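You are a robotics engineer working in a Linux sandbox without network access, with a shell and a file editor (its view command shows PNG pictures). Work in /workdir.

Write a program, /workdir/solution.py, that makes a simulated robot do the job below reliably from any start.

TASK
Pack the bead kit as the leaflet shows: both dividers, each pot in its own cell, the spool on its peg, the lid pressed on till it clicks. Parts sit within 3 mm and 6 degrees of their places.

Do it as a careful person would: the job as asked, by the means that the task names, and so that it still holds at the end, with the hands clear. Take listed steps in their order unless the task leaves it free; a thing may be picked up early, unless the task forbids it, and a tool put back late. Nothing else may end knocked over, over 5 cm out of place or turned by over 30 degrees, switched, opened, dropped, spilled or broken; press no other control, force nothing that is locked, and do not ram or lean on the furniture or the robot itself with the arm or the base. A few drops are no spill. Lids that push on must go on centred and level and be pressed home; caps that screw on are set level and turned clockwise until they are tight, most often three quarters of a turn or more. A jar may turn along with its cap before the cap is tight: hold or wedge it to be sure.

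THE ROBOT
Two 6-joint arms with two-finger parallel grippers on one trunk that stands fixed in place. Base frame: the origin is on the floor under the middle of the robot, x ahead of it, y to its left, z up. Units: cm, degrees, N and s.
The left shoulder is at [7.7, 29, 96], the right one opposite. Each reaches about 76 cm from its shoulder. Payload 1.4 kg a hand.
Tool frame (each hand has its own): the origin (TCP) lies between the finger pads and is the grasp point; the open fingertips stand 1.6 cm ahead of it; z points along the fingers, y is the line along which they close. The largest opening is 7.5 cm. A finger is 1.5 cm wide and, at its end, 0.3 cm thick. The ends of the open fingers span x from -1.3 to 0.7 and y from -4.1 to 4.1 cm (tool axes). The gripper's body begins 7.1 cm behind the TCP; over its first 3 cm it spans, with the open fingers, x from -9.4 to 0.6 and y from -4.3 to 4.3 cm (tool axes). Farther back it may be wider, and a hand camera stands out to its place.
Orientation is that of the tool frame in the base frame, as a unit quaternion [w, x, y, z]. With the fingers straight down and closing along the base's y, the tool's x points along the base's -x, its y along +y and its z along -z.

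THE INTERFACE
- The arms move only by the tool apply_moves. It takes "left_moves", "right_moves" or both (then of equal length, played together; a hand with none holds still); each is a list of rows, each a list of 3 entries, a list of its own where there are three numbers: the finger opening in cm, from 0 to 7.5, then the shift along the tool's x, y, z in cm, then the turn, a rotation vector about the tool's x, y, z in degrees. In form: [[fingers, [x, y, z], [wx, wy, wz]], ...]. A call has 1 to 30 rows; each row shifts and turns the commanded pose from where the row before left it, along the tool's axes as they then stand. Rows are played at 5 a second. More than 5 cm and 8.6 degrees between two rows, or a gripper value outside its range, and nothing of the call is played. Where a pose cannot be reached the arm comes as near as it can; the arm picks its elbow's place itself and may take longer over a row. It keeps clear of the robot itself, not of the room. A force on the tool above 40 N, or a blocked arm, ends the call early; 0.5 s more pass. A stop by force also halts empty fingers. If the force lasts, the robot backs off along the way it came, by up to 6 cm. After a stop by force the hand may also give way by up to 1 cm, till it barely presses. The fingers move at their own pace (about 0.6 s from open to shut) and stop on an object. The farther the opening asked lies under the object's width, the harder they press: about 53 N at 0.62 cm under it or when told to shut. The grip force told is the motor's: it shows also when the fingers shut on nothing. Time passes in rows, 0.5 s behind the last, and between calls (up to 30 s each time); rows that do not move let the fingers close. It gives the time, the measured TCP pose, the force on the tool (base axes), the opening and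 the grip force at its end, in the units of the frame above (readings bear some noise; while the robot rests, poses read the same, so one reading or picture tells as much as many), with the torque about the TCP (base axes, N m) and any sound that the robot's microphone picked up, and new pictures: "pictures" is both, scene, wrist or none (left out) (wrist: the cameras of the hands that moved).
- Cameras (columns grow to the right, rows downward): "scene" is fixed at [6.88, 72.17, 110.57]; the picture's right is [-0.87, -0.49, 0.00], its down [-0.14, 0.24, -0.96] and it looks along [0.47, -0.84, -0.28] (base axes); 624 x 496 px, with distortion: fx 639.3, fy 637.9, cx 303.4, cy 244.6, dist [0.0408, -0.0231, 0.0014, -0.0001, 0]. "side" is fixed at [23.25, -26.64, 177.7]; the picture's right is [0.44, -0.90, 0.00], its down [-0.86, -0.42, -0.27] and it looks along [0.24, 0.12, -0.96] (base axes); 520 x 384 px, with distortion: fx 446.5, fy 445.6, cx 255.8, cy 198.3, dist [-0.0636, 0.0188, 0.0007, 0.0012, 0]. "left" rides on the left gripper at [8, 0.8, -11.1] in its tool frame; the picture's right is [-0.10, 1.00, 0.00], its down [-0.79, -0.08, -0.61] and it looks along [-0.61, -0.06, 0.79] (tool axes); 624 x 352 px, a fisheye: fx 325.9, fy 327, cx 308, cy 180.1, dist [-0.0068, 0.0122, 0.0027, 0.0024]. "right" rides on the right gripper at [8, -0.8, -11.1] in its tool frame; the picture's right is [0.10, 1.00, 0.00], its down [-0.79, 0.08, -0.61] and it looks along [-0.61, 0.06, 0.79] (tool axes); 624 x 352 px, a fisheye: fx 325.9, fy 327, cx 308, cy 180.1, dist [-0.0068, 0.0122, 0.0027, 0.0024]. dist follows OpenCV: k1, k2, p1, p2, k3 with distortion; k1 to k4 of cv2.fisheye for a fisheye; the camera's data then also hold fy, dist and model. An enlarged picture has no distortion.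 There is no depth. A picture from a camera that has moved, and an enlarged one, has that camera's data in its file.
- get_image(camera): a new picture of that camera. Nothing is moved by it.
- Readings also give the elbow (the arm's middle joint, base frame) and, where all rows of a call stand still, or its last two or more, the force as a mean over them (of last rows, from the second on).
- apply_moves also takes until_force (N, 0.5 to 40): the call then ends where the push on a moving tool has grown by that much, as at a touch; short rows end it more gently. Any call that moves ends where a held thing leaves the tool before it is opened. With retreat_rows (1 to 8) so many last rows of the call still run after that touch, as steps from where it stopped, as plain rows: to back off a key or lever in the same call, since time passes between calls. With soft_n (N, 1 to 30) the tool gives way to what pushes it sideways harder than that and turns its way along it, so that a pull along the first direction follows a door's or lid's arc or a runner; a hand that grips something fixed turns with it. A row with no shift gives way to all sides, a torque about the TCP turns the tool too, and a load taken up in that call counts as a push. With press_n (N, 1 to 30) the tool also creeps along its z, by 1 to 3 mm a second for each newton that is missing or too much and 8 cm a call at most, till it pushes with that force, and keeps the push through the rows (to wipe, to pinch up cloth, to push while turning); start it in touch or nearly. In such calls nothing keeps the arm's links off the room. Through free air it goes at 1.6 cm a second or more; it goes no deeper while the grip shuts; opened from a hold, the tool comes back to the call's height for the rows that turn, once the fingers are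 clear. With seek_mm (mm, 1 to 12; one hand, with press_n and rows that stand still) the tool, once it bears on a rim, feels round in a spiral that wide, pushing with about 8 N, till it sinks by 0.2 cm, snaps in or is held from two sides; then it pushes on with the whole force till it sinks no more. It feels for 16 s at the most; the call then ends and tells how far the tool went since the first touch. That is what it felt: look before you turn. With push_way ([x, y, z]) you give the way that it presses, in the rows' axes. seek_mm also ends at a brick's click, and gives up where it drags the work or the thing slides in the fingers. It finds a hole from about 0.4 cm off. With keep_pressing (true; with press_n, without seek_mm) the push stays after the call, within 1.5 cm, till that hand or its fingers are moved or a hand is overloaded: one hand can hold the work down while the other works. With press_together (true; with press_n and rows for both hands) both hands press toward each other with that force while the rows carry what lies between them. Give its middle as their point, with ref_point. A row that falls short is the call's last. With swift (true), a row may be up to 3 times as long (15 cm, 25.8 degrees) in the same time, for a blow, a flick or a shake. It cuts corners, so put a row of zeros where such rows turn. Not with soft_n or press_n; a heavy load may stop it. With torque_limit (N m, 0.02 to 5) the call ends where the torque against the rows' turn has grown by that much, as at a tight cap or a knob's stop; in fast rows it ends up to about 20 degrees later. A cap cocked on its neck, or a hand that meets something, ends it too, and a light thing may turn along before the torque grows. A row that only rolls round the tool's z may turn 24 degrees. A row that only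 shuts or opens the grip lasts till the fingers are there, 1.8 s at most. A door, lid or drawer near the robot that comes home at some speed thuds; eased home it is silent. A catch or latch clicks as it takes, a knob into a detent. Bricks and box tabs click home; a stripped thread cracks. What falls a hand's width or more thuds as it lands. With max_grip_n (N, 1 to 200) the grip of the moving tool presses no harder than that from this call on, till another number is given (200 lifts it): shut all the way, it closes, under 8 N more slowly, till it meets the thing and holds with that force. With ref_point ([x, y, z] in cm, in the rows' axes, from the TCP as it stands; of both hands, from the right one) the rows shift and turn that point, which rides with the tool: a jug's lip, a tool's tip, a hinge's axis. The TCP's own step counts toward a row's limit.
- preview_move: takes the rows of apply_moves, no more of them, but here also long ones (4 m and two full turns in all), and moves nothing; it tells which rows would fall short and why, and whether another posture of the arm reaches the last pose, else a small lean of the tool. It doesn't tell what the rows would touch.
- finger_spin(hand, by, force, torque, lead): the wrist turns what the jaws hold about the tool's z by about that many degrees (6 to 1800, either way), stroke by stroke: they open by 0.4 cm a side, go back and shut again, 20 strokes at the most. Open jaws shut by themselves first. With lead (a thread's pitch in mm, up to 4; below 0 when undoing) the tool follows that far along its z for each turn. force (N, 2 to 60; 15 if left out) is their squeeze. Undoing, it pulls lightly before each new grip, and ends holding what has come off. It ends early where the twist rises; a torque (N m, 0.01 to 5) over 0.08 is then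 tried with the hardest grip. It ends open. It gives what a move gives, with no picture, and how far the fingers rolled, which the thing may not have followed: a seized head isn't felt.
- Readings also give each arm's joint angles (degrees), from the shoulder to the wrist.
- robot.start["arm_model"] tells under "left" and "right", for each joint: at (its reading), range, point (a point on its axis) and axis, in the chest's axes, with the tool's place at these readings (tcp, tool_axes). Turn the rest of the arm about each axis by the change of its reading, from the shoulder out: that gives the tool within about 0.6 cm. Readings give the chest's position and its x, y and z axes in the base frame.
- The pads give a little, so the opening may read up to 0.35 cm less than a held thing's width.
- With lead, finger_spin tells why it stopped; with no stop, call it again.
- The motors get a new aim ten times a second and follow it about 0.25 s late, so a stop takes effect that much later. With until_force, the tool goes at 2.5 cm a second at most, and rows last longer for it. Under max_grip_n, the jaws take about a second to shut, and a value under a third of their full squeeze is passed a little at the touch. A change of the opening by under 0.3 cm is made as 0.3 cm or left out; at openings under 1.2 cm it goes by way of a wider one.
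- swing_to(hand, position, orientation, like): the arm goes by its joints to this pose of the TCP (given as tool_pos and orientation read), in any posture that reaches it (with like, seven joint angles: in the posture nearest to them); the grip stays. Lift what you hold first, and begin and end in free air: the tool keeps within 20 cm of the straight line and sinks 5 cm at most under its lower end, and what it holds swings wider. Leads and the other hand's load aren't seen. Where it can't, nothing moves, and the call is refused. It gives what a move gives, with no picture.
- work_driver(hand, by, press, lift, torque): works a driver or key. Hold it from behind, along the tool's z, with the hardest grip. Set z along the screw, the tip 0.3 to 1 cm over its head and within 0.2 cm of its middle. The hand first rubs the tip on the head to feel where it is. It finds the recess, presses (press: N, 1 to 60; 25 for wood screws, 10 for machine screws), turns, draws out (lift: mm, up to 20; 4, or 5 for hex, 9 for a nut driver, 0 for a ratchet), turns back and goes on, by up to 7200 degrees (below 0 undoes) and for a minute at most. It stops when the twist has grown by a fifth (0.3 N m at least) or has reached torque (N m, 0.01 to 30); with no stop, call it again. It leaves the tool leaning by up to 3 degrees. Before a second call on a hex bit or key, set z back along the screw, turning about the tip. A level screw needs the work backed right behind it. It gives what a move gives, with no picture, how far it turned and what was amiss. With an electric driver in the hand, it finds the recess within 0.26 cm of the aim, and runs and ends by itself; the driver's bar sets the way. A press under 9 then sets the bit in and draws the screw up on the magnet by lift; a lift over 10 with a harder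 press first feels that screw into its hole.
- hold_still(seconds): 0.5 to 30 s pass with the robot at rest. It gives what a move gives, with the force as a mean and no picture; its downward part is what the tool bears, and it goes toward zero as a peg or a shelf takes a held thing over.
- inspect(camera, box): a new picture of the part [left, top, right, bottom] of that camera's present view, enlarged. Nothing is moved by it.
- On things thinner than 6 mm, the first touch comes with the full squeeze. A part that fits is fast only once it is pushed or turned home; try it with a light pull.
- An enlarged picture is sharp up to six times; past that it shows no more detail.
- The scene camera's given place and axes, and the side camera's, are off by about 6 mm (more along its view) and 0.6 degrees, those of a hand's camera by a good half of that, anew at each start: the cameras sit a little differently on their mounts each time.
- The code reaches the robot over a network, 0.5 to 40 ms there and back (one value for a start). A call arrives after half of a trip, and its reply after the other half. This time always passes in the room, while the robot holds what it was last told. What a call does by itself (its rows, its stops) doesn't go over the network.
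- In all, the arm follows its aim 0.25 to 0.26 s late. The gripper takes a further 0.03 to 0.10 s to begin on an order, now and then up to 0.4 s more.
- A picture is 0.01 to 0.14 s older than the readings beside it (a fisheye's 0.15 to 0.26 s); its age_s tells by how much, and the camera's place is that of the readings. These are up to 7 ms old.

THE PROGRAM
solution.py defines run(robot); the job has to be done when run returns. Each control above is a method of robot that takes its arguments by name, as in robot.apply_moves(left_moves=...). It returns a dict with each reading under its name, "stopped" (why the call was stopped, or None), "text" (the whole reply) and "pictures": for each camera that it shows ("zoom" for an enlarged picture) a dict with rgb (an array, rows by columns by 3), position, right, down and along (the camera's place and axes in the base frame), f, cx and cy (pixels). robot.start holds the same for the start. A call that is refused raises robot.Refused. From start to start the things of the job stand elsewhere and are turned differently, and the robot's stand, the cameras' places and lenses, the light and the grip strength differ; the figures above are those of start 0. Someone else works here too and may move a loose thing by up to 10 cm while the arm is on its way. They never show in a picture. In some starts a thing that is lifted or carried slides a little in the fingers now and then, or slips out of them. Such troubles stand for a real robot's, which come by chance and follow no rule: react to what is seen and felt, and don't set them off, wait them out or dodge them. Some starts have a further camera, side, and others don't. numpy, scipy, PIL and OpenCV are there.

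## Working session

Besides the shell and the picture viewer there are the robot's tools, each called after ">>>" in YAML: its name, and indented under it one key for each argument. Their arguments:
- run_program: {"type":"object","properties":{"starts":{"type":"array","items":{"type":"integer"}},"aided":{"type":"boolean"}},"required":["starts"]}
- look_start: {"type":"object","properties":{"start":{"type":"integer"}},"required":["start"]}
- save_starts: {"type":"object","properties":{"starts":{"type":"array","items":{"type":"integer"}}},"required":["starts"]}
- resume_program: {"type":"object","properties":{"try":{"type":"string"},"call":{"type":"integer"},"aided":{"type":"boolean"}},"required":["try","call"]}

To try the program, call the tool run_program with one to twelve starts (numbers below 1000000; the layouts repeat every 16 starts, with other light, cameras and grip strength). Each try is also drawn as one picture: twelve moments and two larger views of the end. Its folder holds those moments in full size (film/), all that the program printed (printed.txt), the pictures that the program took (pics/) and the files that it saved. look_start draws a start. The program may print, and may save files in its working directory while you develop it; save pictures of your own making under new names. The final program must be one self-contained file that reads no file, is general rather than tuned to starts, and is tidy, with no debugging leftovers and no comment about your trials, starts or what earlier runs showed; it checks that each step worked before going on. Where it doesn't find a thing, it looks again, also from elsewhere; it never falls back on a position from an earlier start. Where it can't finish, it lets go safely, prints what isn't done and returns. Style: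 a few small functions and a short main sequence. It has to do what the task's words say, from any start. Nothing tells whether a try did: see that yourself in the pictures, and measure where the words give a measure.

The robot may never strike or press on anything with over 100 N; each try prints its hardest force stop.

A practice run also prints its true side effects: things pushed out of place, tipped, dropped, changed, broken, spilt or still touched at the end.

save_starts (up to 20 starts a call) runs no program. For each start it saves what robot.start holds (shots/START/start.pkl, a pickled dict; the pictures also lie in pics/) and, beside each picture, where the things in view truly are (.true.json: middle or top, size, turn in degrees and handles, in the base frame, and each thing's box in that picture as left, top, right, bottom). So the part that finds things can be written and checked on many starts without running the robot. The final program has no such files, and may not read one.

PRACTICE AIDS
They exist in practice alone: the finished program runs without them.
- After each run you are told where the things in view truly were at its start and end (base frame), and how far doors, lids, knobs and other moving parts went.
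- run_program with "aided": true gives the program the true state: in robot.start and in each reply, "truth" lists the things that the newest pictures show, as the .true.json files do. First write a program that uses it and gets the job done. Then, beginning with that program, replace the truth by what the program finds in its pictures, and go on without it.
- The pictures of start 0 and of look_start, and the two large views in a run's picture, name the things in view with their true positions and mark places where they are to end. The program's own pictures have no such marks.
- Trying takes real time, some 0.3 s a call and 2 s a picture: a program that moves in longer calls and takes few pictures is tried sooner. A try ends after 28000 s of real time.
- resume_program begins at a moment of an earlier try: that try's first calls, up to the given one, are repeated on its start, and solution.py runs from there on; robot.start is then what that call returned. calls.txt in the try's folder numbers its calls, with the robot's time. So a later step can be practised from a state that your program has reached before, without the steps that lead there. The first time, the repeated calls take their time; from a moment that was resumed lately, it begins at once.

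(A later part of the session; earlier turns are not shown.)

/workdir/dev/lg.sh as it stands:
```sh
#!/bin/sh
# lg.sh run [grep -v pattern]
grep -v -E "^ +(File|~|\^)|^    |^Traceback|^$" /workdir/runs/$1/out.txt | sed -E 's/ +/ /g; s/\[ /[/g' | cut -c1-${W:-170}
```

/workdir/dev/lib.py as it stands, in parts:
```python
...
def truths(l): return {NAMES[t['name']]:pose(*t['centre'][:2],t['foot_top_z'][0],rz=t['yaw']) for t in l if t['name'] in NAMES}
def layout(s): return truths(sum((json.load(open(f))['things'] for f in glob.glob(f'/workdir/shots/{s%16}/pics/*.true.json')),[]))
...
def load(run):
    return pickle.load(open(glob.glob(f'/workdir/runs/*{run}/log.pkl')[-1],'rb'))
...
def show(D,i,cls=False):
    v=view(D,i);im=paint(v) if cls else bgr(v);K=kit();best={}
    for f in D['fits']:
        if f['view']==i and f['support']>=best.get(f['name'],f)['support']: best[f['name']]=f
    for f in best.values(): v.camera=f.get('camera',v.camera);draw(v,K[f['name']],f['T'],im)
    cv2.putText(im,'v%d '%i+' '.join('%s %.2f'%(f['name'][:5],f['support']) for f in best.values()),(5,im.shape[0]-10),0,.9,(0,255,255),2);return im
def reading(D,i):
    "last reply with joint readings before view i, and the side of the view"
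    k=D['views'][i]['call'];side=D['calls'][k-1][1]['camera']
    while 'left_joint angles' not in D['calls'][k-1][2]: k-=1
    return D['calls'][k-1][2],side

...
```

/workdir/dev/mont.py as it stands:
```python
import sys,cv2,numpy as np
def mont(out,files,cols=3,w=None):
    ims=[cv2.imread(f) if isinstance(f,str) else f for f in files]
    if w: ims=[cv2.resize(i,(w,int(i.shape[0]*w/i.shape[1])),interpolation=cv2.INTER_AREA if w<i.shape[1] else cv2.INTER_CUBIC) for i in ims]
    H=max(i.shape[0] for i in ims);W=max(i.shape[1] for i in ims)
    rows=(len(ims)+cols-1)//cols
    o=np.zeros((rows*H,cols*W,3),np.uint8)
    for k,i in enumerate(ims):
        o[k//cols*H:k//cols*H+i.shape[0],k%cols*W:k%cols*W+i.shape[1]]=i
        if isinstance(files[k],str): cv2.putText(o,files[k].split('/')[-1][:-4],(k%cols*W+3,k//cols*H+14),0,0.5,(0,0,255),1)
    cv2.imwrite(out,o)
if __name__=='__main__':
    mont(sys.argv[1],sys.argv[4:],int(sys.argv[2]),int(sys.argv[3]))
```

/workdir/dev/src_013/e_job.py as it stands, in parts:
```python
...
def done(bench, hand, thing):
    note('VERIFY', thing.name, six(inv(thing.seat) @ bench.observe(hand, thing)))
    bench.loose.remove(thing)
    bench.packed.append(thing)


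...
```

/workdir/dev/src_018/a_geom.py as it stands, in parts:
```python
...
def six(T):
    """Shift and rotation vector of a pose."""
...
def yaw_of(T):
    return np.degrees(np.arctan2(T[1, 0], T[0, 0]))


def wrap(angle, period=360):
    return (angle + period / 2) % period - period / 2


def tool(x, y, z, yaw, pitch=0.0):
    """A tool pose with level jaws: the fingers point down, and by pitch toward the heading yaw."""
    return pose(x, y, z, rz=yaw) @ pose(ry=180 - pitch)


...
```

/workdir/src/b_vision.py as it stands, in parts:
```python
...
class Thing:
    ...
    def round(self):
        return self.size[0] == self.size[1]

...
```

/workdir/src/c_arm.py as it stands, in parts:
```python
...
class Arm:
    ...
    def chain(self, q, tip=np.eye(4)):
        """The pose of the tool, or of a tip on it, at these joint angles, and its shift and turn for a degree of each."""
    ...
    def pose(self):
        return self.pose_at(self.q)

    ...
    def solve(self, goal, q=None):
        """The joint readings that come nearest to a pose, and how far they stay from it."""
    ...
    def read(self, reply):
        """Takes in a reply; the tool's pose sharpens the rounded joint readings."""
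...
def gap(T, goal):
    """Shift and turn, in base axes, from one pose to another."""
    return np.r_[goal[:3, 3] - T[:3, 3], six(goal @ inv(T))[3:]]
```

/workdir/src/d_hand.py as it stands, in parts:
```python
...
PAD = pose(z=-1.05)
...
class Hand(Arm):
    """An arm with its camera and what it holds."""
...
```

View /workdir/runs/019_start33/film.png

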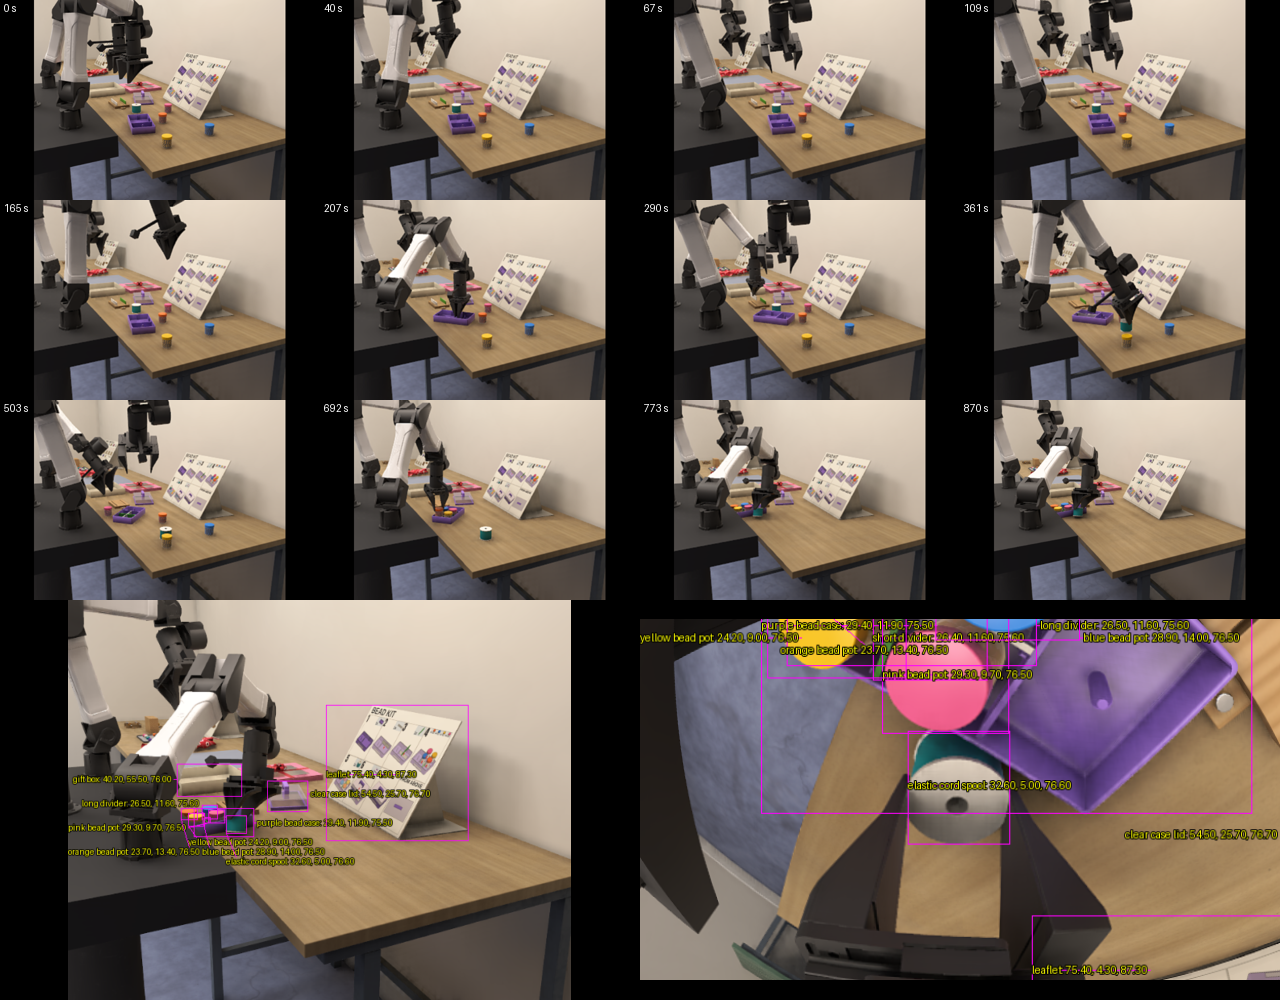

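```bash
cd /workdir/dev && python3 - <<'E'
from lib import *
D=load('019_start33')
for p in D['plays']:
    if 421<=p['call']<=446: print(p['call'],p['by'],len(p['aims']),'aim',p['aims'][-1].round(1),'q',p['q'].round(1),'sag',p['sag'].round(1))
for k in range(422,436):
    print(k+1,[l for l in D['calls'][k][2]['text'].split('\n') if not l.startswith(('time', 'left_', 'right_', 'chest', 'truth'))])
r=pickle.load(open('/workdir/shots/1/start.pkl','rb'));print(r['arm_model']['right']['range'])
E
```

```text
421 glide 5 aim [   5.00   22.90  120.30   19.50   91.90    6.10] q [   4.90   23.80  120.50   19.50   91.90    5.90] sag [ 0.20 -0.00  0.30 -0.40  0.00  0.30]
422 move 4 aim [   5.10   20.40  118.70   24.50   91.90    6.20] q [   4.90   21.30  118.90   24.60   91.90    5.80] sag [ 0.20 -0.00  0.30 -0.40  0.00  0.30]
423 move 5 aim [   5.10   15.40  113.30   35.80   91.90    6.10] q [   5.00   16.10  113.60   35.70   91.90    5.80] sag [ 0.20 -0.00  0.30 -0.40  0.00  0.30]
425 move 44 aim [  44.30   83.30   24.30   84.60   83.50 -114.70] q [  43.20   81.40   20.80   91.80   87.50 -113.90] sag [ 0.20 -0.00  0.30 -0.40  0.00  0.30]
426 settle 13 aim [  44.30   83.60   24.30   84.60   83.70 -114.70] q [  43.50   78.70   20.00   87.90   88.10 -114.30] sag [ 0.20 -0.00  0.30 -0.40  0.00  0.30]
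431 settle 64 aim [  47.60   89.00   26.70   82.80   94.90  114.90] q [  46.70   80.30   21.10  102.40   92.40  111.60] sag [ 0.60  2.90  2.70 -2.20 -2.60 -0.10]
432 glide 17 aim [  47.70   93.20   29.00   71.80   98.10  117.40] q [  46.30   68.30   44.90   93.90   91.40  111.20] sag [  0.80   6.40   4.40 -12.60   0.40   1.90]
433 grip 2 aim [-13.50 -12.40 108.20  79.40  54.10 -79.60] q [-13.40 -12.20 108.20  79.50  54.80 -79.60] sag [-0.10  0.10 -0.70  0.30  0.10 -0.00]
434 grip 2 aim [  46.30   68.30   44.90   93.90   91.40  111.20] q [  46.30   67.80   44.50   90.00   91.40  111.20] sag [  0.80   6.40   4.40 -12.60   0.40   1.90]
435 move 8 aim [  47.10   77.40   28.40   72.40   91.80  113.10] q [  46.30   67.80   44.50   90.00   91.50  111.20] sag [  0.80   6.40   4.40 -12.60   0.40   1.90]
437 move 43 aim [   0.30   15.00  126.10   20.30   91.10    4.40] q [  46.30   67.80   44.40   90.10   91.50  111.20] sag [  0.80   6.40   4.40 -12.60   0.40   1.90]
438 move 6 aim [   0.30   22.30  132.50    6.60   91.10    4.40] q [  46.40   67.80   44.40   90.10   91.50  111.30] sag [  0.80   6.40   4.40 -12.60   0.40   1.90]
441 glide 63 aim [ -0.00  23.50 134.90   0.20  90.50   3.90] q [  46.40   67.90   44.40   90.10   91.50  111.30] sag [  0.80   6.40   4.40 -12.60   0.40   1.90]
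442 sink 6 aim [ -0.00  76.30 134.90   0.20  90.50   3.90] q [  46.40   67.90   44.30   90.10   91.50  111.30] sag [  0.80   6.40   4.40 -12.60   0.40   1.90]
442 relax 1 aim [  47.10   74.30   48.70   77.50   91.90  113.20] q [  46.40   67.90   44.30   90.10   91.50  111.30] sag [  0.80   6.40   4.40 -12.60   0.40   1.90]
443 grip 2 aim [-13.50 -12.40 108.20  79.40  54.10 -79.60] q [-13.50 -12.20 108.20  79.50  54.70 -79.70] sag [-0.10  0.10 -0.70  0.30  0.10 -0.00]
444 grip 2 aim [  47.10   74.30   48.70   77.50   91.90  113.20] q [  46.40   67.90   44.30   90.10   91.50  111.30] sag [  0.80   6.40   4.40 -12.60   0.40   1.90]
445 move 7 aim [  47.10   77.60   28.40   72.40   91.90  113.20] q [  46.40   67.90   44.30   90.10   91.50  111.30] sag [  0.80   6.40   4.40 -12.60   0.40   1.90]
423 ["right joints allow a turn about the tool's z of: [110.0, -130.0]"]
424 ["right joints allow a turn about the tool's z of: [200.0, -40.0]"]
425 ["right joints allow a turn about the tool's z of: [0.0, 0.0]"]
426 ["right joints allow a turn about the tool's z of: [0.0, 0.0]"]
427 ['1.72 times; it has an f, cx and cy of its own']
428 ['3.25 times; it has an f, cx and cy of its own']
429 ["right joints allow a turn about the tool's z of: [100.0, -130.0]"]
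430 ["right joints allow a turn about the tool's z of: [0.0, 0.0]"]
431 ["right joints allow a turn about the tool's z of: [0.0, 0.0]"]
432 ["right joints allow a turn about the tool's z of: [0.0, 0.0]", 'stops so far: 1', 'stopped in row 10 (right hand): the arm was blocked; the commanded pose is now the measured one']
433 ["left joints allow a turn about the tool's z of: [30.0, -220.0]", 'stops so far: 1']
434 ["right joints allow a turn about the tool's z of: [0.0, 0.0]", 'stops so far: 1']
435 ['right hand out of reach, approached as far as the arm can: row 1 (row 1: joint 4 at its end (1 is at the shoulder); short by 1.2 cm and 2.0 degrees)', "right joints allow a turn about the tool's z of: [0.0, 0.0]", 'stops so far: 1']
436 ['right hand out of reach, approached as far as the arm can: row 1 (row 1: joint 4 at its end (1 is at the shoulder); short by 0.7 cm and 1.0 degrees)', "right joints allow a turn about the tool's z of: [0.0, 0.0]", 'stops so far: 1']
[[-148.0, 173.0], [-88.0, 118.0], [0.0, 0.0], [2.0, 175.0], [-88.0, 88.0], [2.0, 178.0], [-118.0, 118.0]]
```

```bash
cd /workdir/dev && python3 - <<'E'
from lib import *
class R: pass
r=R();r.start=pickle.load(open('/workdir/shots/6/start.pkl','rb'));h=Hand(r,'left');h.low[2]=2
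for p in (40,45,50,55,60):
    o=[]
    for R_ in range(62,76):
        T=pose(6+R_,30,74)@tool(0,0,3.85,0,p)@PAD;q,m=h.solve(T)
        if m<0.05:o.append('%d:%d'%(R_,q[2]))
    print(p,'cam',(T@h.mount)[2,3].round(1),o)
for s in range(16):
    L=layout(s);print(s,{k[:3]:round(min(norm(T[:2,3]-b) for b in ([6,30],[6,-30]))) for k,T in L.items() if 'div' not in k})
D=load('019_start33');print({k:v for k,v in D['calls'][434][2].items() if k not in('text','truth')})
E
W=190 /workdir/dev/lg.sh 019_start22 | grep offsets
```

```text
40 cam 82.0 ['62:60', '63:54', '64:47', '65:38', '66:25']
45 cam 80.7 ['62:70', '63:65', '64:60', '65:54', '66:47', '67:38', '68:23']
50 cam 79.5 ['62:78', '63:74', '64:69', '65:64', '66:59', '67:53', '68:45', '69:36', '70:16']
55 cam 78.2 ['62:85', '63:81', '64:77', '65:72', '66:67', '67:62', '68:57', '69:50', '70:42', '71:32']
60 cam 76.9 ['62:90', '63:86', '64:82', '65:78', '66:74', '67:70', '68:65', '69:59', '70:53', '71:46', '72:37', '73:22']
0 {'cas': 43, 'pin': 55, 'yel': 62, 'blu': 55, 'ora': 42, 'spo': 47, 'lid': 55}
1 {'cas': 36, 'pin': 59, 'yel': 32, 'blu': 52, 'ora': 46, 'spo': 43, 'lid': 49}
2 {'cas': 54, 'pin': 38, 'yel': 40, 'blu': 36, 'ora': 36, 'spo': 48, 'lid': 58}
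3 {'cas': 50, 'pin': 41, 'yel': 36, 'blu': 48, 'ora': 39, 'spo': 30, 'lid': 60}
4 {'cas': 40, 'pin': 43, 'yel': 52, 'blu': 52, 'ora': 54, 'spo': 54, 'lid': 46}
5 {'cas': 51, 'pin': 46, 'yel': 50, 'blu': 47, 'ora': 66, 'spo': 59, 'lid': 65}
6 {'cas': 53, 'pin': 67, 'yel': 39, 'blu': 43, 'ora': 50, 'spo': 51, 'lid': 59}
7 {'cas': 58, 'pin': 32, 'yel': 35, 'blu': 35, 'ora': 42, 'spo': 36, 'lid': 54}
8 {'cas': 37, 'pin': 34, 'yel': 38, 'blu': 57, 'ora': 49, 'spo': 55, 'lid': 58}
9 {'cas': 42, 'pin': 58, 'yel': 49, 'blu': 63, 'ora': 44, 'spo': 57, 'lid': 56}
10 {'cas': 61, 'pin': 48, 'yel': 32, 'blu': 42, 'ora': 43, 'spo': 52, 'lid': 56}
11 {'cas': 42, 'pin': 36, 'yel': 42, 'blu': 59, 'ora': 24, 'spo': 54, 'lid': 51}
12 {'cas': 54, 'pin': 40, 'yel': 50, 'blu': 33, 'ora': 43, 'spo': 44, 'lid': 57}
13 {'cas': 40, 'pin': 26, 'yel': 39, 'blu': 58, 'ora': 32, 'spo': 52, 'lid': 48}
14 {'cas': 50, 'pin': 42, 'yel': 44, 'blu': 62, 'ora': 49, 'spo': 68, 'lid': 60}
15 {'cas': 49, 'pin': 63, 'yel': 41, 'blu': 36, 'ora': 70, 'spo': 49, 'lid': 58}
{'stopped': None, 'time': 760.1, 'left_tool_pos': [29.21, 29.34, 101.84], 'left_orientation': [0.247, 0.53, 0.791, -0.181], 'left_contact_force': [0.4, 0.1, -0.3], 'left_moment': [-0.02, 0.0, 0.01], 'left_gripper_width': 7.5, 'left_grip_force': 0.0, 'left_joint angles': [-13.6, -12.4, 0.0, 108.2, 79.6, 54.6, -79.8], 'left_elbow': [2.39, 29.11, 121.8], 'right_tool_pos': [33.48, 4.16, 79.3], 'right_orientation': [-0.025, 0.524, 0.829, -0.192], 'right_contact_force': [-9.7, -10.9, 1.8], 'right_moment': [0.08, 0.09, 0.03], 'right_gripper_width': 4.38, 'right_grip_force': 55.3, 'right_joint angles': [46.4, 67.8, 0.0, 44.5, 90.1, 91.4, 111.2], 'right_elbow': [24.2, -10.9, 105.99], 'right hand out of reach, approached as far as the arm can': 'row 1 (row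 1: joint 4 at its end (1 is at the shoulder); short by 1.2 cm and 2.0 degrees)', "right joints allow a turn about the tool's z of": [0.0, 0.0], 'chest position': [-0.03, 0.01, 96.01], 'chest axes': [[1.0, 0.0, 0.0], [0.0, 1.0, 0.0], [0.0, 0.0, 1.0]], 'stops so far': 1}
 114 c53 v19 offsets [0.92 -0.64 -0.59 -3.34 -0.69 2.77 -1.73 -0.29 -0.42 -0.38 -0.07 -1.17 0.17] rms 0.78 max 1.86
 119 c56 v21 offsets [0.77 -0.61 -0.62 -3.33 -0.68 2.83 -1.69 -0.01 -0.67 -0.47 -0.09 -1.26 0.16] rms 0.78 max 1.83
 236 c114 v40 offsets [0.87 -0.66 -0.28 -3.71 -0.67 2.90 -1.75 -0.37 0.26 -1.16 -0.03 -1.37 0.06] rms 0.73 max 1.69
 244 c118 v42 offsets [0.66 -0.61 -0.22 -3.82 -0.66 2.94 -1.74 0.11 -0.28 -1.07 -0.11 -1.58 -0.01] rms 0.76 max 1.86
```

```bash
cd /workdir && ls runs/019_start33/film | head -20; python3 - <<'E'
import cv2,glob,numpy as np
fs=sorted(glob.glob('/workdir/runs/019_start33/film/*'))
ims=[cv2.imread(f) for f in fs if f.endswith(('png','jpg'))]
print([i.shape for i in ims])
a=ims[4];b=ims[7]
h,w=a.shape[:2]
A=cv2.resize(a[0:h//2,w//4:w*3//4],None,fx=2.2,fy=2.2,interpolation=cv2.INTER_CUBIC);B=cv2.resize(b[h//4:h//4+h//2,w//4:w*3//4],None,fx=2.2,fy=2.2,interpolation=cv2.INTER_CUBIC)
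cv2.imwrite('/workdir/dev/a.png',np.hstack([A,B]))
E
```

```text
00_0s.png
01_40s.png
02_67s.png
03_109s.png
04_165s.png
05_207s.png
06_290s.png
07_361s.png
08_503s.png
09_692s.png
10_773s.png
11_870s.png
[(400, 640, 3), (400, 640, 3), (400, 640, 3), (400, 640, 3), (400, 640, 3), (400, 640, 3), (400, 640, 3), (400, 640, 3), (400, 640, 3), (400, 640, 3), (400, 640, 3), (400, 640, 3)]
```

View /workdir/dev/a.png

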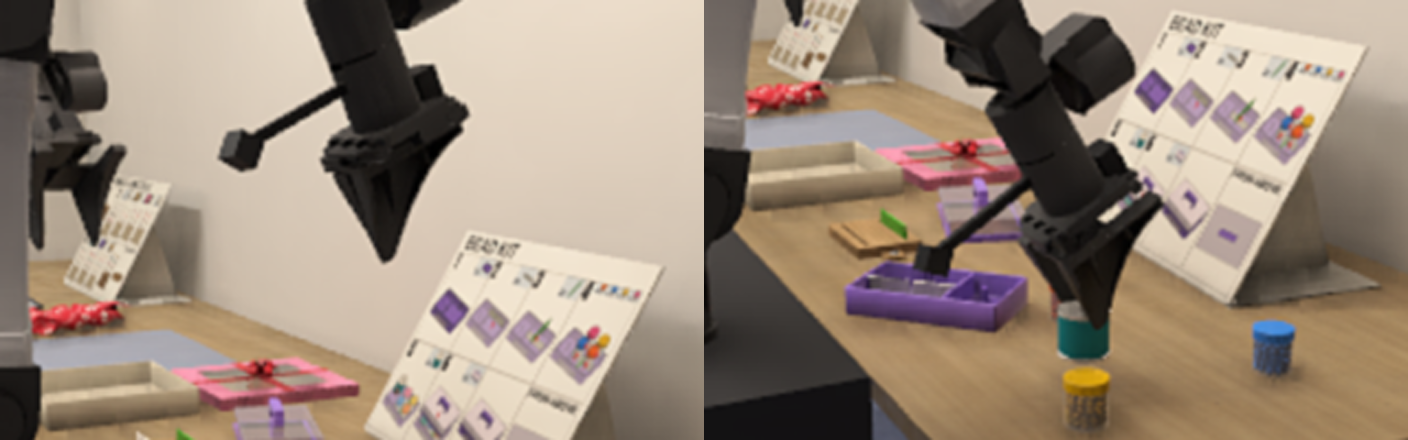

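```bash
cd /workdir/dev && python3 - <<'E'
from lib import *
D=load('019_start22')
for p in D['plays']:
    if 245<=p['call']<=255: print(p['call'],p['by'],len(p['aims']),'aim',p['aims'][-1].round(1),'q',p['q'].round(1),'sag',p['sag'].round(1))
for k in range(246,255):
    r=D['calls'][k][2]
    if 'left_tool_pos' in r: print(k+1,r['left_tool_pos'],r['left_contact_force'])
print(six(D['views'][73]['camera']))
cv2.imwrite('a.png',show(D,73))
E
```

```text
245 move 5 aim [33.00 54.60 49.40 71.20 90.60 -3.10] q [33.00 55.10 51.40 70.00 90.60 -3.00] sag [ 0.00 -0.00 -0.70  0.40 -0.10 -0.20]
246 move 14 aim [13.70 55.60 60.50 18.30 90.10 -3.50] q [13.80 54.20 62.40 17.80 90.10 -3.80] sag [ 0.00 -0.00 -0.70  0.40 -0.10 -0.20]
247 move 5 aim [13.70 59.70 64.70 10.00 90.10 -3.50] q [13.80 58.70 64.80 10.10 90.10 -3.80] sag [ 0.00 -0.00 -0.70  0.40 -0.10 -0.20]
249 settle 17 aim [12.90 70.40 46.70 17.30 88.80 -4.70] q [12.90 70.30 47.90 16.50 88.80 -4.80] sag [ 0.00 -0.00 -0.70  0.40 -0.10 -0.20]
250 glide 8 aim [13.00 84.90 22.50 28.00 89.00 -4.20] q [13.00 85.10 24.00 28.20 88.90 -4.60] sag [-0.00  0.10 -1.00  0.60 -0.00 -0.00]
251 glide 6 aim [12.90 83.00 23.00 26.90 88.90 -4.50] q [12.90 82.50 24.00 25.80 88.80 -4.60] sag [-0.00  0.10 -1.00  0.60 -0.00 -0.00]
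252 glide 6 aim [13.00 84.90 22.90 28.00 89.00 -4.50] q [13.00 84.00 24.50 27.10 88.80 -4.40] sag [-0.00  0.10 -1.00  0.60 -0.00 -0.00]
253 grip 2 aim [13.00 84.90 22.90 28.00 89.00 -4.50] q [13.00 84.80 24.00 27.90 88.80 -4.40] sag [-0.00  0.10 -1.00  0.60 -0.00 -0.00]
254 grip 2 aim [13.00 84.90 22.90 28.00 89.00 -4.50] q [12.90 84.70 24.40 27.10 88.90 -4.40] sag [-0.00  0.10 -1.00  0.60 -0.00 -0.00]
255 move 10 aim [12.80 63.20 57.20 13.80 88.80 -4.70] q [12.90 63.10 58.70 10.90 88.90 -4.70] sag [-0.00  0.10 -1.00  0.60 -0.00 -0.00]
247 [66.96, 15.37, 81.43] [-0.9, -0.5, 1.5]
249 [69.61, 15.43, 78.58] [8.8, -1.9, -0.5]
250 [70.8, 15.08, 75.26] [11.2, -2.2, -3.3]
251 [72.48, 14.78, 78.8] [11.4, -2.9, -1.5]
252 [71.39, 14.94, 76.48] [5.4, -0.1, -0.2]
253 [71.03, 15.1, 75.68] [-5.7, 0.7, 1.3]
254 [71.21, 15.07, 75.82] [5.5, -0.6, -1.0]
255 [68.61, 15.76, 80.65] [-8.8, 1.5, -1.9]
[ 55.06  18.16  83.80  81.04  53.18  58.19]
```

View /workdir/dev/a.png

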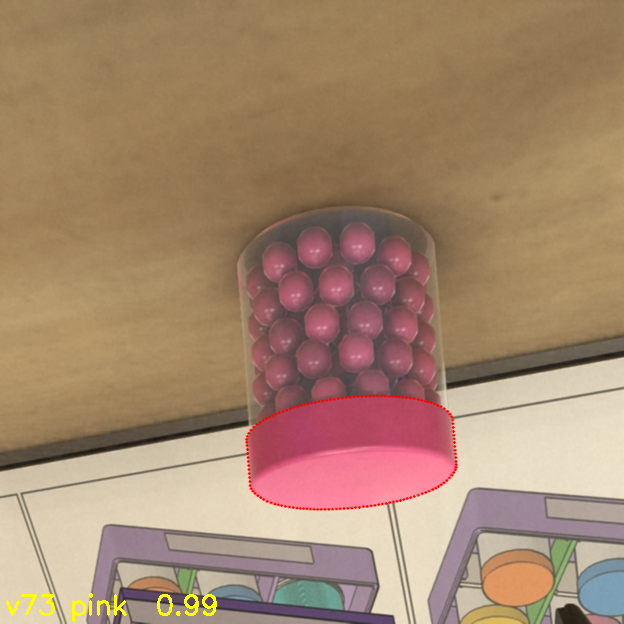

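```bash
cd /workdir/dev && cat > y1.py <<'E'
from lib import *
def raw(r,side):
    w,*v=r[side+'_orientation'];return pose(*r[side+'_tool_pos'],*np.multiply(v,2*np.degrees(np.arctan2(norm(v),w))/norm(v)))
for run in sys.argv[1:]:
    D=load(run);st=pickle.loads(list(D['snaps'].values())[-1][1]);H={h['side']:h for h in st['hands']}
    print(run,[H[s]['offset'].round(1).tolist() for s in H])
    out={'left':[],'right':[]}
    for f in D['fits']:
        v=D['views'][f['view']]
        if f['name']=='case' and f['support']>0.85 and 'case' in v['truth'] and f['view']>12:
            r,side=reading(D,f['view']);tr=truths([dict(v['truth']['case'])])['case']
            if abs(wrap(yaw_of(tr)-yaw_of(f['T'])))>20: continue
            cam=tr@inv(f['T'])@f['camera'];true=cam@inv(H[side]['mount']);R=raw(r,side);M=f['camera']@inv(H[side]['mount'])
            if norm(R[:3,3]-tr[:3,3])<16: out[side].append(np.r_[gap(R,true),gap(M,true)])
    for s,o in out.items():
        if o: print(' ',s,len(o),'true-raw',np.median(o,0)[:6],'true-model',np.median(o,0)[6:])
E
python3 y1.py 019_start22 019_start32 019_start33 019_start39 019_start24 019_start28 015_start19 015_start17 015_start21
```

```text
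019_start22 [[0.7, -0.6, -0.2, -3.8, -0.7, 2.9], [-1.7, 0.1, -0.3, -1.1, -0.1, -1.6]]
  left 17 true-raw [-0.49 -0.78  0.42 -2.77 -4.09  2.41] true-model [-1.67  0.97 -0.05 -0.03 -0.16  0.36]
019_start32 [[1.4, 0.6, -1.0, -1.5, 0.3, -1.9], [-1.4, 0.3, -0.3, 1.1, 0.6, -2.8]]
  left 54 true-raw [-0.35 -0.30  0.17 -0.59 -2.12 -1.37] true-model [-0.54  1.11  0.05 -0.12 -0.12  1.80]
  right 23 true-raw [ 0.31 -0.43 -0.13 -1.44  0.27  3.39] true-model [-0.32  0.95  0.00 -0.06  0.01  2.24]
019_start33 [[-0.8, 1.3, -2.1, -0.0, 1.3, -1.1], [0.5, 0.2, -0.8, -3.2, -0.6, -2.5]]
  left 22 true-raw [-0.08 -0.29 -0.16  0.37 -1.64 -0.36] true-model [-1.38 -0.47  0.03  0.07 -0.05 -0.06]
  right 18 true-raw [-0.36  1.15  0.16  2.94 -2.56  3.19] true-model [-1.39 -0.49 -0.06 -0.25 -0.09  0.23]
019_start39 [[0.1, -0.1, 0.5, -1.3, 0.6, 2.3], [-0.1, -0.5, 1.1, -2.0, 0.1, -2.3]]
  left 27 true-raw [-0.10 -0.07 -0.01 -0.33 -0.86  1.42] true-model [-0.28  0.19  0.10 -0.09  0.05 -0.76]
  right 17 true-raw [-0.07  0.15 -0.12  0.87 -1.24  1.27] true-model [-0.52 -0.03 -0.07 -0.18  0.03 -0.91]
019_start24 [[2.2, -0.0, 0.4, -3.8, 3.1, 0.3], [-0.6, 0.4, 1.1, -1.7, 1.6, -4.7]]
  left 25 true-raw [ 0.08 -0.69  0.28  0.66 -4.61 -1.33] true-model [-0.58  0.72  0.48  0.20 -0.13 -0.05]
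  right 17 true-raw [ 0.33 -0.05 -0.14 -0.84 -1.42  4.01] true-model [-0.67  0.69  0.59  0.17 -0.09  0.29]
019_start28 [[-2.0, 0.3, 0.5, 2.3, -1.2, -0.5], [-0.6, -0.1, 1.0, -0.9, -3.1, 1.5]]
  left 14 true-raw [ 0.15  1.21 -0.29  1.14  3.02  0.25] true-model [ 0.34 -0.69  0.14 -0.11 -0.10 -1.16]
  right 24 true-raw [-0.25 -0.54 -0.23  2.35  2.27 -2.63] true-model [ 0.18 -0.78  0.08 -0.22  0.03 -0.68]
015_start19 [[2.2, -0.2, 1.0, -2.1, 0.0, -0.9], [-4.0, 0.7, 0.9, 5.3, -1.3, -1.2]]
  left 19 true-raw [-0.01 -0.10 -0.01 -0.74 -1.14 -1.50] true-model [ 0.76  1.37  0.28  0.04 -0.08  1.52]
  right 63 true-raw [ 0.58 -2.58 -0.63 -4.22  5.79 -0.84] true-model [ 0.70  1.59  0.41 -0.13  0.05  1.75]
015_start17 [[-0.8, 0.2, 0.4, -1.8, 1.2, 0.3], [1.0, 0.3, -0.3, -3.9, -0.5, -3.8]]
  left 24 true-raw [-0.02 -0.25 -0.14 -0.06 -1.70 -0.42] true-model [-0.99 -0.62  0.23 -0.14 -0.03 -1.61]
  right 25 true-raw [-0.29  1.05  0.23  2.87 -3.11  3.16] true-model [-1.11 -0.77  0.17 -0.13  0.03 -1.57]
015_start21 [[0.6, -0.6, 1.9, 1.5, -0.5, 0.0], [-0.7, 0.4, 1.1, 4.6, 1.6, -1.9]]
  left 29 true-raw [ 0.20  1.05 -0.16  1.29  2.52 -0.43] true-model [ 1.81  0.60  0.18  0.07 -0.06  0.14]
  right 20 true-raw [ 0.50 -1.83 -0.91 -5.57  3.33  0.45] true-model [ 1.68  0.84  0.19 -0.02 -0.13 -0.15]
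```

```bash
cd /workdir/dev && cat > y2.py <<'E'
from lib import *
class R: pass
def raw(r,side):
    w,*v=r[side+'_orientation'];return pose(*r[side+'_tool_pos'],*np.multiply(v,2*np.degrees(np.arctan2(norm(v),w))/norm(v)))
def mk(d):
    h=Hand.__new__(Hand);h.__dict__.update(d);h.heard='';return h
def data(run):
    D=load(run);st=pickle.loads(list(D['snaps'].values())[-1][1]);H={h['side']:mk(h) for h in st['hands']}
    out={'left':[],'right':[]};done=set()
    for f in D['fits']:
        v=D['views'][f['view']]
        if f['name']=='case' and f['support']>0.85 and 'case' in v['truth'] and f['args'][0][2]>0.9 and f['view'] not in done:
            r,side=reading(D,f['view']);tr=truths([dict(v['truth']['case'])])['case']
            if abs(wrap(yaw_of(tr)-yaw_of(f['T'])))>20: continue
            done.add(f['view']);h=H[side];h.read(r)
            out[side].append((h.q.copy(),inv(f['camera'])@f['T'],tr))
    return H,out
if __name__=='__main__':
  for run in sys.argv[1:]:
    H,out=data(run);print(run)
    for s,o in out.items():
        h=H[s];was=h.offset.copy()
        def res(x):
            return np.concatenate([gap(h.chain(q+x[:6])[0]@h.mount@pose(*x[6:])@S,tr)/[.12,.12,.12,.3,.3,.5] for q,S,tr in o]+[x[:6]/4,x[6:]/[.1,.1,.1,.4,.4,.4]])
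        x=least_squares(res,np.r_[was,np.zeros(6)],loss='soft_l1').x;r=res(x)[:-12].reshape(-1,6)*[.12,.12,.12,.3,.3,.5]
        pe=[gap(h.chain(q)[0],h.chain(q+x[:6])[0])[:3] for q,_,_ in o];q0=h.at
        print(' ',s[0],len(o),'was',was.round(1),'true',x[:6].round(1),'mount',x[6:].round(1),'rms',np.sqrt((r**2).mean(0)),'at start',gap(h.chain(q0)[0],h.chain(q0+x[:6])[0])[:3].round(1))
E
python3 y2.py 019_start22 019_start32 019_start33 019_start39 019_start24 019_start28 015_start19 015_start17 015_start21 | sed -E 's/([0-9])0\b/\1/g; s/ +/ /g'
```

```text
019_start22
 l 24 was [ 0.7 -0.6 -0.2 -3.8 -0.7 2.9] true [-1.1 -1.0 0.7 -3.2 -1.2 1.7] mount [-1.0 0.0 -1.0 -0.0 -0.1 0.7] rms [ 0.35 0.37 0.27 0.38 0.56 0.2] at start [ 1.1 -0.1 0.0]
 r 2 was [-1.7 0.1 -0.3 -1.1 -0.1 -1.6] true [-0.2 -0.2 -0.1 -0.7 -0.3 0.0] mount [ 0.3 -0.0 -0.3 0.0 0.0 -1.1] rms [ 0.09 0.11 0.13 0.3 0.27 0.24] at start [ 0.3 -0.1 0.0]
019_start32
 l 32 was [ 1.4 0.6 -1.0 -1.5 0.3 -1.9] true [-0.4 1.2 -1.9 -0.1 -0.4 -0.8] mount [-0.8 -0.0 -0.5 -0.1 -0.1 2.3] rms [ 0.14 0.22 0.11 0.48 0.37 0.42] at start [ 0.8 0.5 0.2]
 r 11 was [-1.4 0.3 -0.3 1.1 0.6 -2.8] true [-0.0 0.4 -0.9 1.5 0.6 -3.9] mount [-0.0 -0.1 0.2 -0.1 0.1 0.2] rms [ 0.14 0.06 0.06 0.29 0.22 0.39] at start [-0.1 -0.6 0.3]
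019_start33
 l 25 was [-0.8 1.3 -2.1 -0.0 1.3 -1.1] true [ 0.1 0.9 -1.6 0.2 0.9 0.6] mount [-0.6 -0.0 -0.3 0.2 -0.0 1.8] rms [ 0.1 0.15 0.13 0.45 0.21 0.33] at start [ 0.6 -0.2 0.1]
 r 16 was [ 0.5 0.2 -0.8 -3.2 -0.6 -2.5] true [ 0.5 -1.8 3.8 -5.8 -0.9 -2.3] mount [ 0.3 1.0 -1.2 0.3 0.2 -0.8] rms [ 0.09 0.11 0.5 0.31 0.41 0.46] at start [ 0.3 0.6 -0.9]
019_start39
 l 22 was [ 0.1 -0.1 0.5 -1.3 0.6 2.3] true [-0.1 0.5 -1.1 0.3 0.4 1.1] mount [-0.3 -0.0 -0.3 -0.1 -0.1 0.5] rms [ 0.09 0.09 0.1 0.41 0.27 0.27] at start [ 0.4 -0.1 0.2]
 r 18 was [-0.1 -0.5 1.1 -2.0 0.1 -2.3] true [-0.2 0.2 -1.4 0.4 -0.4 -1.1] mount [ 0.3 0.0 -0.2 0.2 0.1 -1.4] rms [ 0.06 0.1 0.18 0.24 0.28 0.51] at start [ 0.3 0.2 0.5]
019_start24
 l 35 was [ 2.2 -0.0 0.4 -3.8 3.1 0.3] true [ 0.9 -1.1 0.2 -1.9 2.7 -0.7] mount [-0.6 0.0 -0.3 -0.0 -0.1 0.8] rms [ 0.19 0.15 0.22 0.18 0.33 0.44] at start [ 0.7 0.2 0.3]
 r 7 was [-0.6 0.4 1.1 -1.7 1.6 -4.7] true [ 0.2 0.8 -0.8 0.5 0.8 -3.1] mount [ 0.0 -0.0 -0.0 -0.6 -0.3 -1.4] rms [ 0.06 0.06 0.18 0.42 0.3 0.23] at start [ 0.1 -0.4 0.0]
019_start28
 l 38 was [-2.0 0.3 0.5 2.3 -1.2 -0.5] true [-1.2 1.4 -1.9 3.5 -1.4 -0.9] mount [ 0.1 0.0 0.3 -0.1 0.2 -0.2] rms [ 0.05 0.09 0.07 0.12 0.19 0.18] at start [-0.7 -0.2 0.3]
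 r 7 was [-0.6 -0.1 1.0 -0.9 -3.1 1.5] true [-1.6 -0.7 1.4 -0.7 -3.3 1.7] mount [ 0.0 -0.0 -0.1 0.1 -0.1 -0.2] rms [ 0.08 0.11 0.25 0.45 0.21 0.25] at start [-0.3 0.2 -0.1]
015_start19
 l 56 was [ 2.2 -0.2 1.0 -2.1 0.0 -0.9] true [-0.4 0.6 -1.6 0.3 -0.2 -1.7] mount [-0.6 -0.0 -0.1 -0.0 -0.1 0.8] rms [ 0.1 0.1 0.07 0.27 0.18 0.15] at start [ 0.6 -0.0 0.3]
 r 21 was [-4.0 0.7 0.9 5.3 -1.3 -1.2] true [-2.1 1.8 -2.3 7.1 -1.0 -1.3] mount [-1.0 -0.2 1.1 -0.3 -0.1 0.9] rms [ 0.16 0.38 0.34 0.45 0.36 0.36] at start [-1.3 -1.6 0.7]
015_start17
 l 29 was [-0.8 0.2 0.4 -1.8 1.2 0.3] true [ 0.2 1.0 -1.9 0.4 0.9 -0.1] mount [-0.4 -0.0 -0.3 -0.3 -0.0 1.1] rms [ 0.07 0.1 0.12 0.37 0.28 0.42] at start [ 0.6 -0.2 0.2]
 r 6 was [ 1.0 0.3 -0.3 -3.9 -0.5 -3.8] true [ 1.2 -1.6 2.5 -4.3 -0.7 -1.8] mount [ 0.1 0.0 -0.4 -0.1 -0.1 -0.6] rms [ 0.16 0.37 0.35 0.39 0.63 0.35] at start [ 1.0 0.1 -0.5]
015_start21
 l 37 was [ 0.6 -0.6 1.9 1.5 -0.5 0.0] true [-0.8 0.9 -1.1 2.8 -0.3 -2.2] mount [ 0.3 0.0 0.4 -0.2 -0.0 -1.1] rms [ 0.07 0.11 0.09 0.2 0.19 0.28] at start [-0.7 -0.1 0.2]
 r 15 was [-0.7 0.4 1.1 4.6 1.6 -1.9] true [-0.9 0.6 -1.0 5.0 1.3 -2.6] mount [-0.5 -0.1 1.5 0.4 0.0 1.7] rms [ 0.12 0.33 0.2 1.13 0.23 0.48] at start [-1.8 -0.2 0.6]
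```

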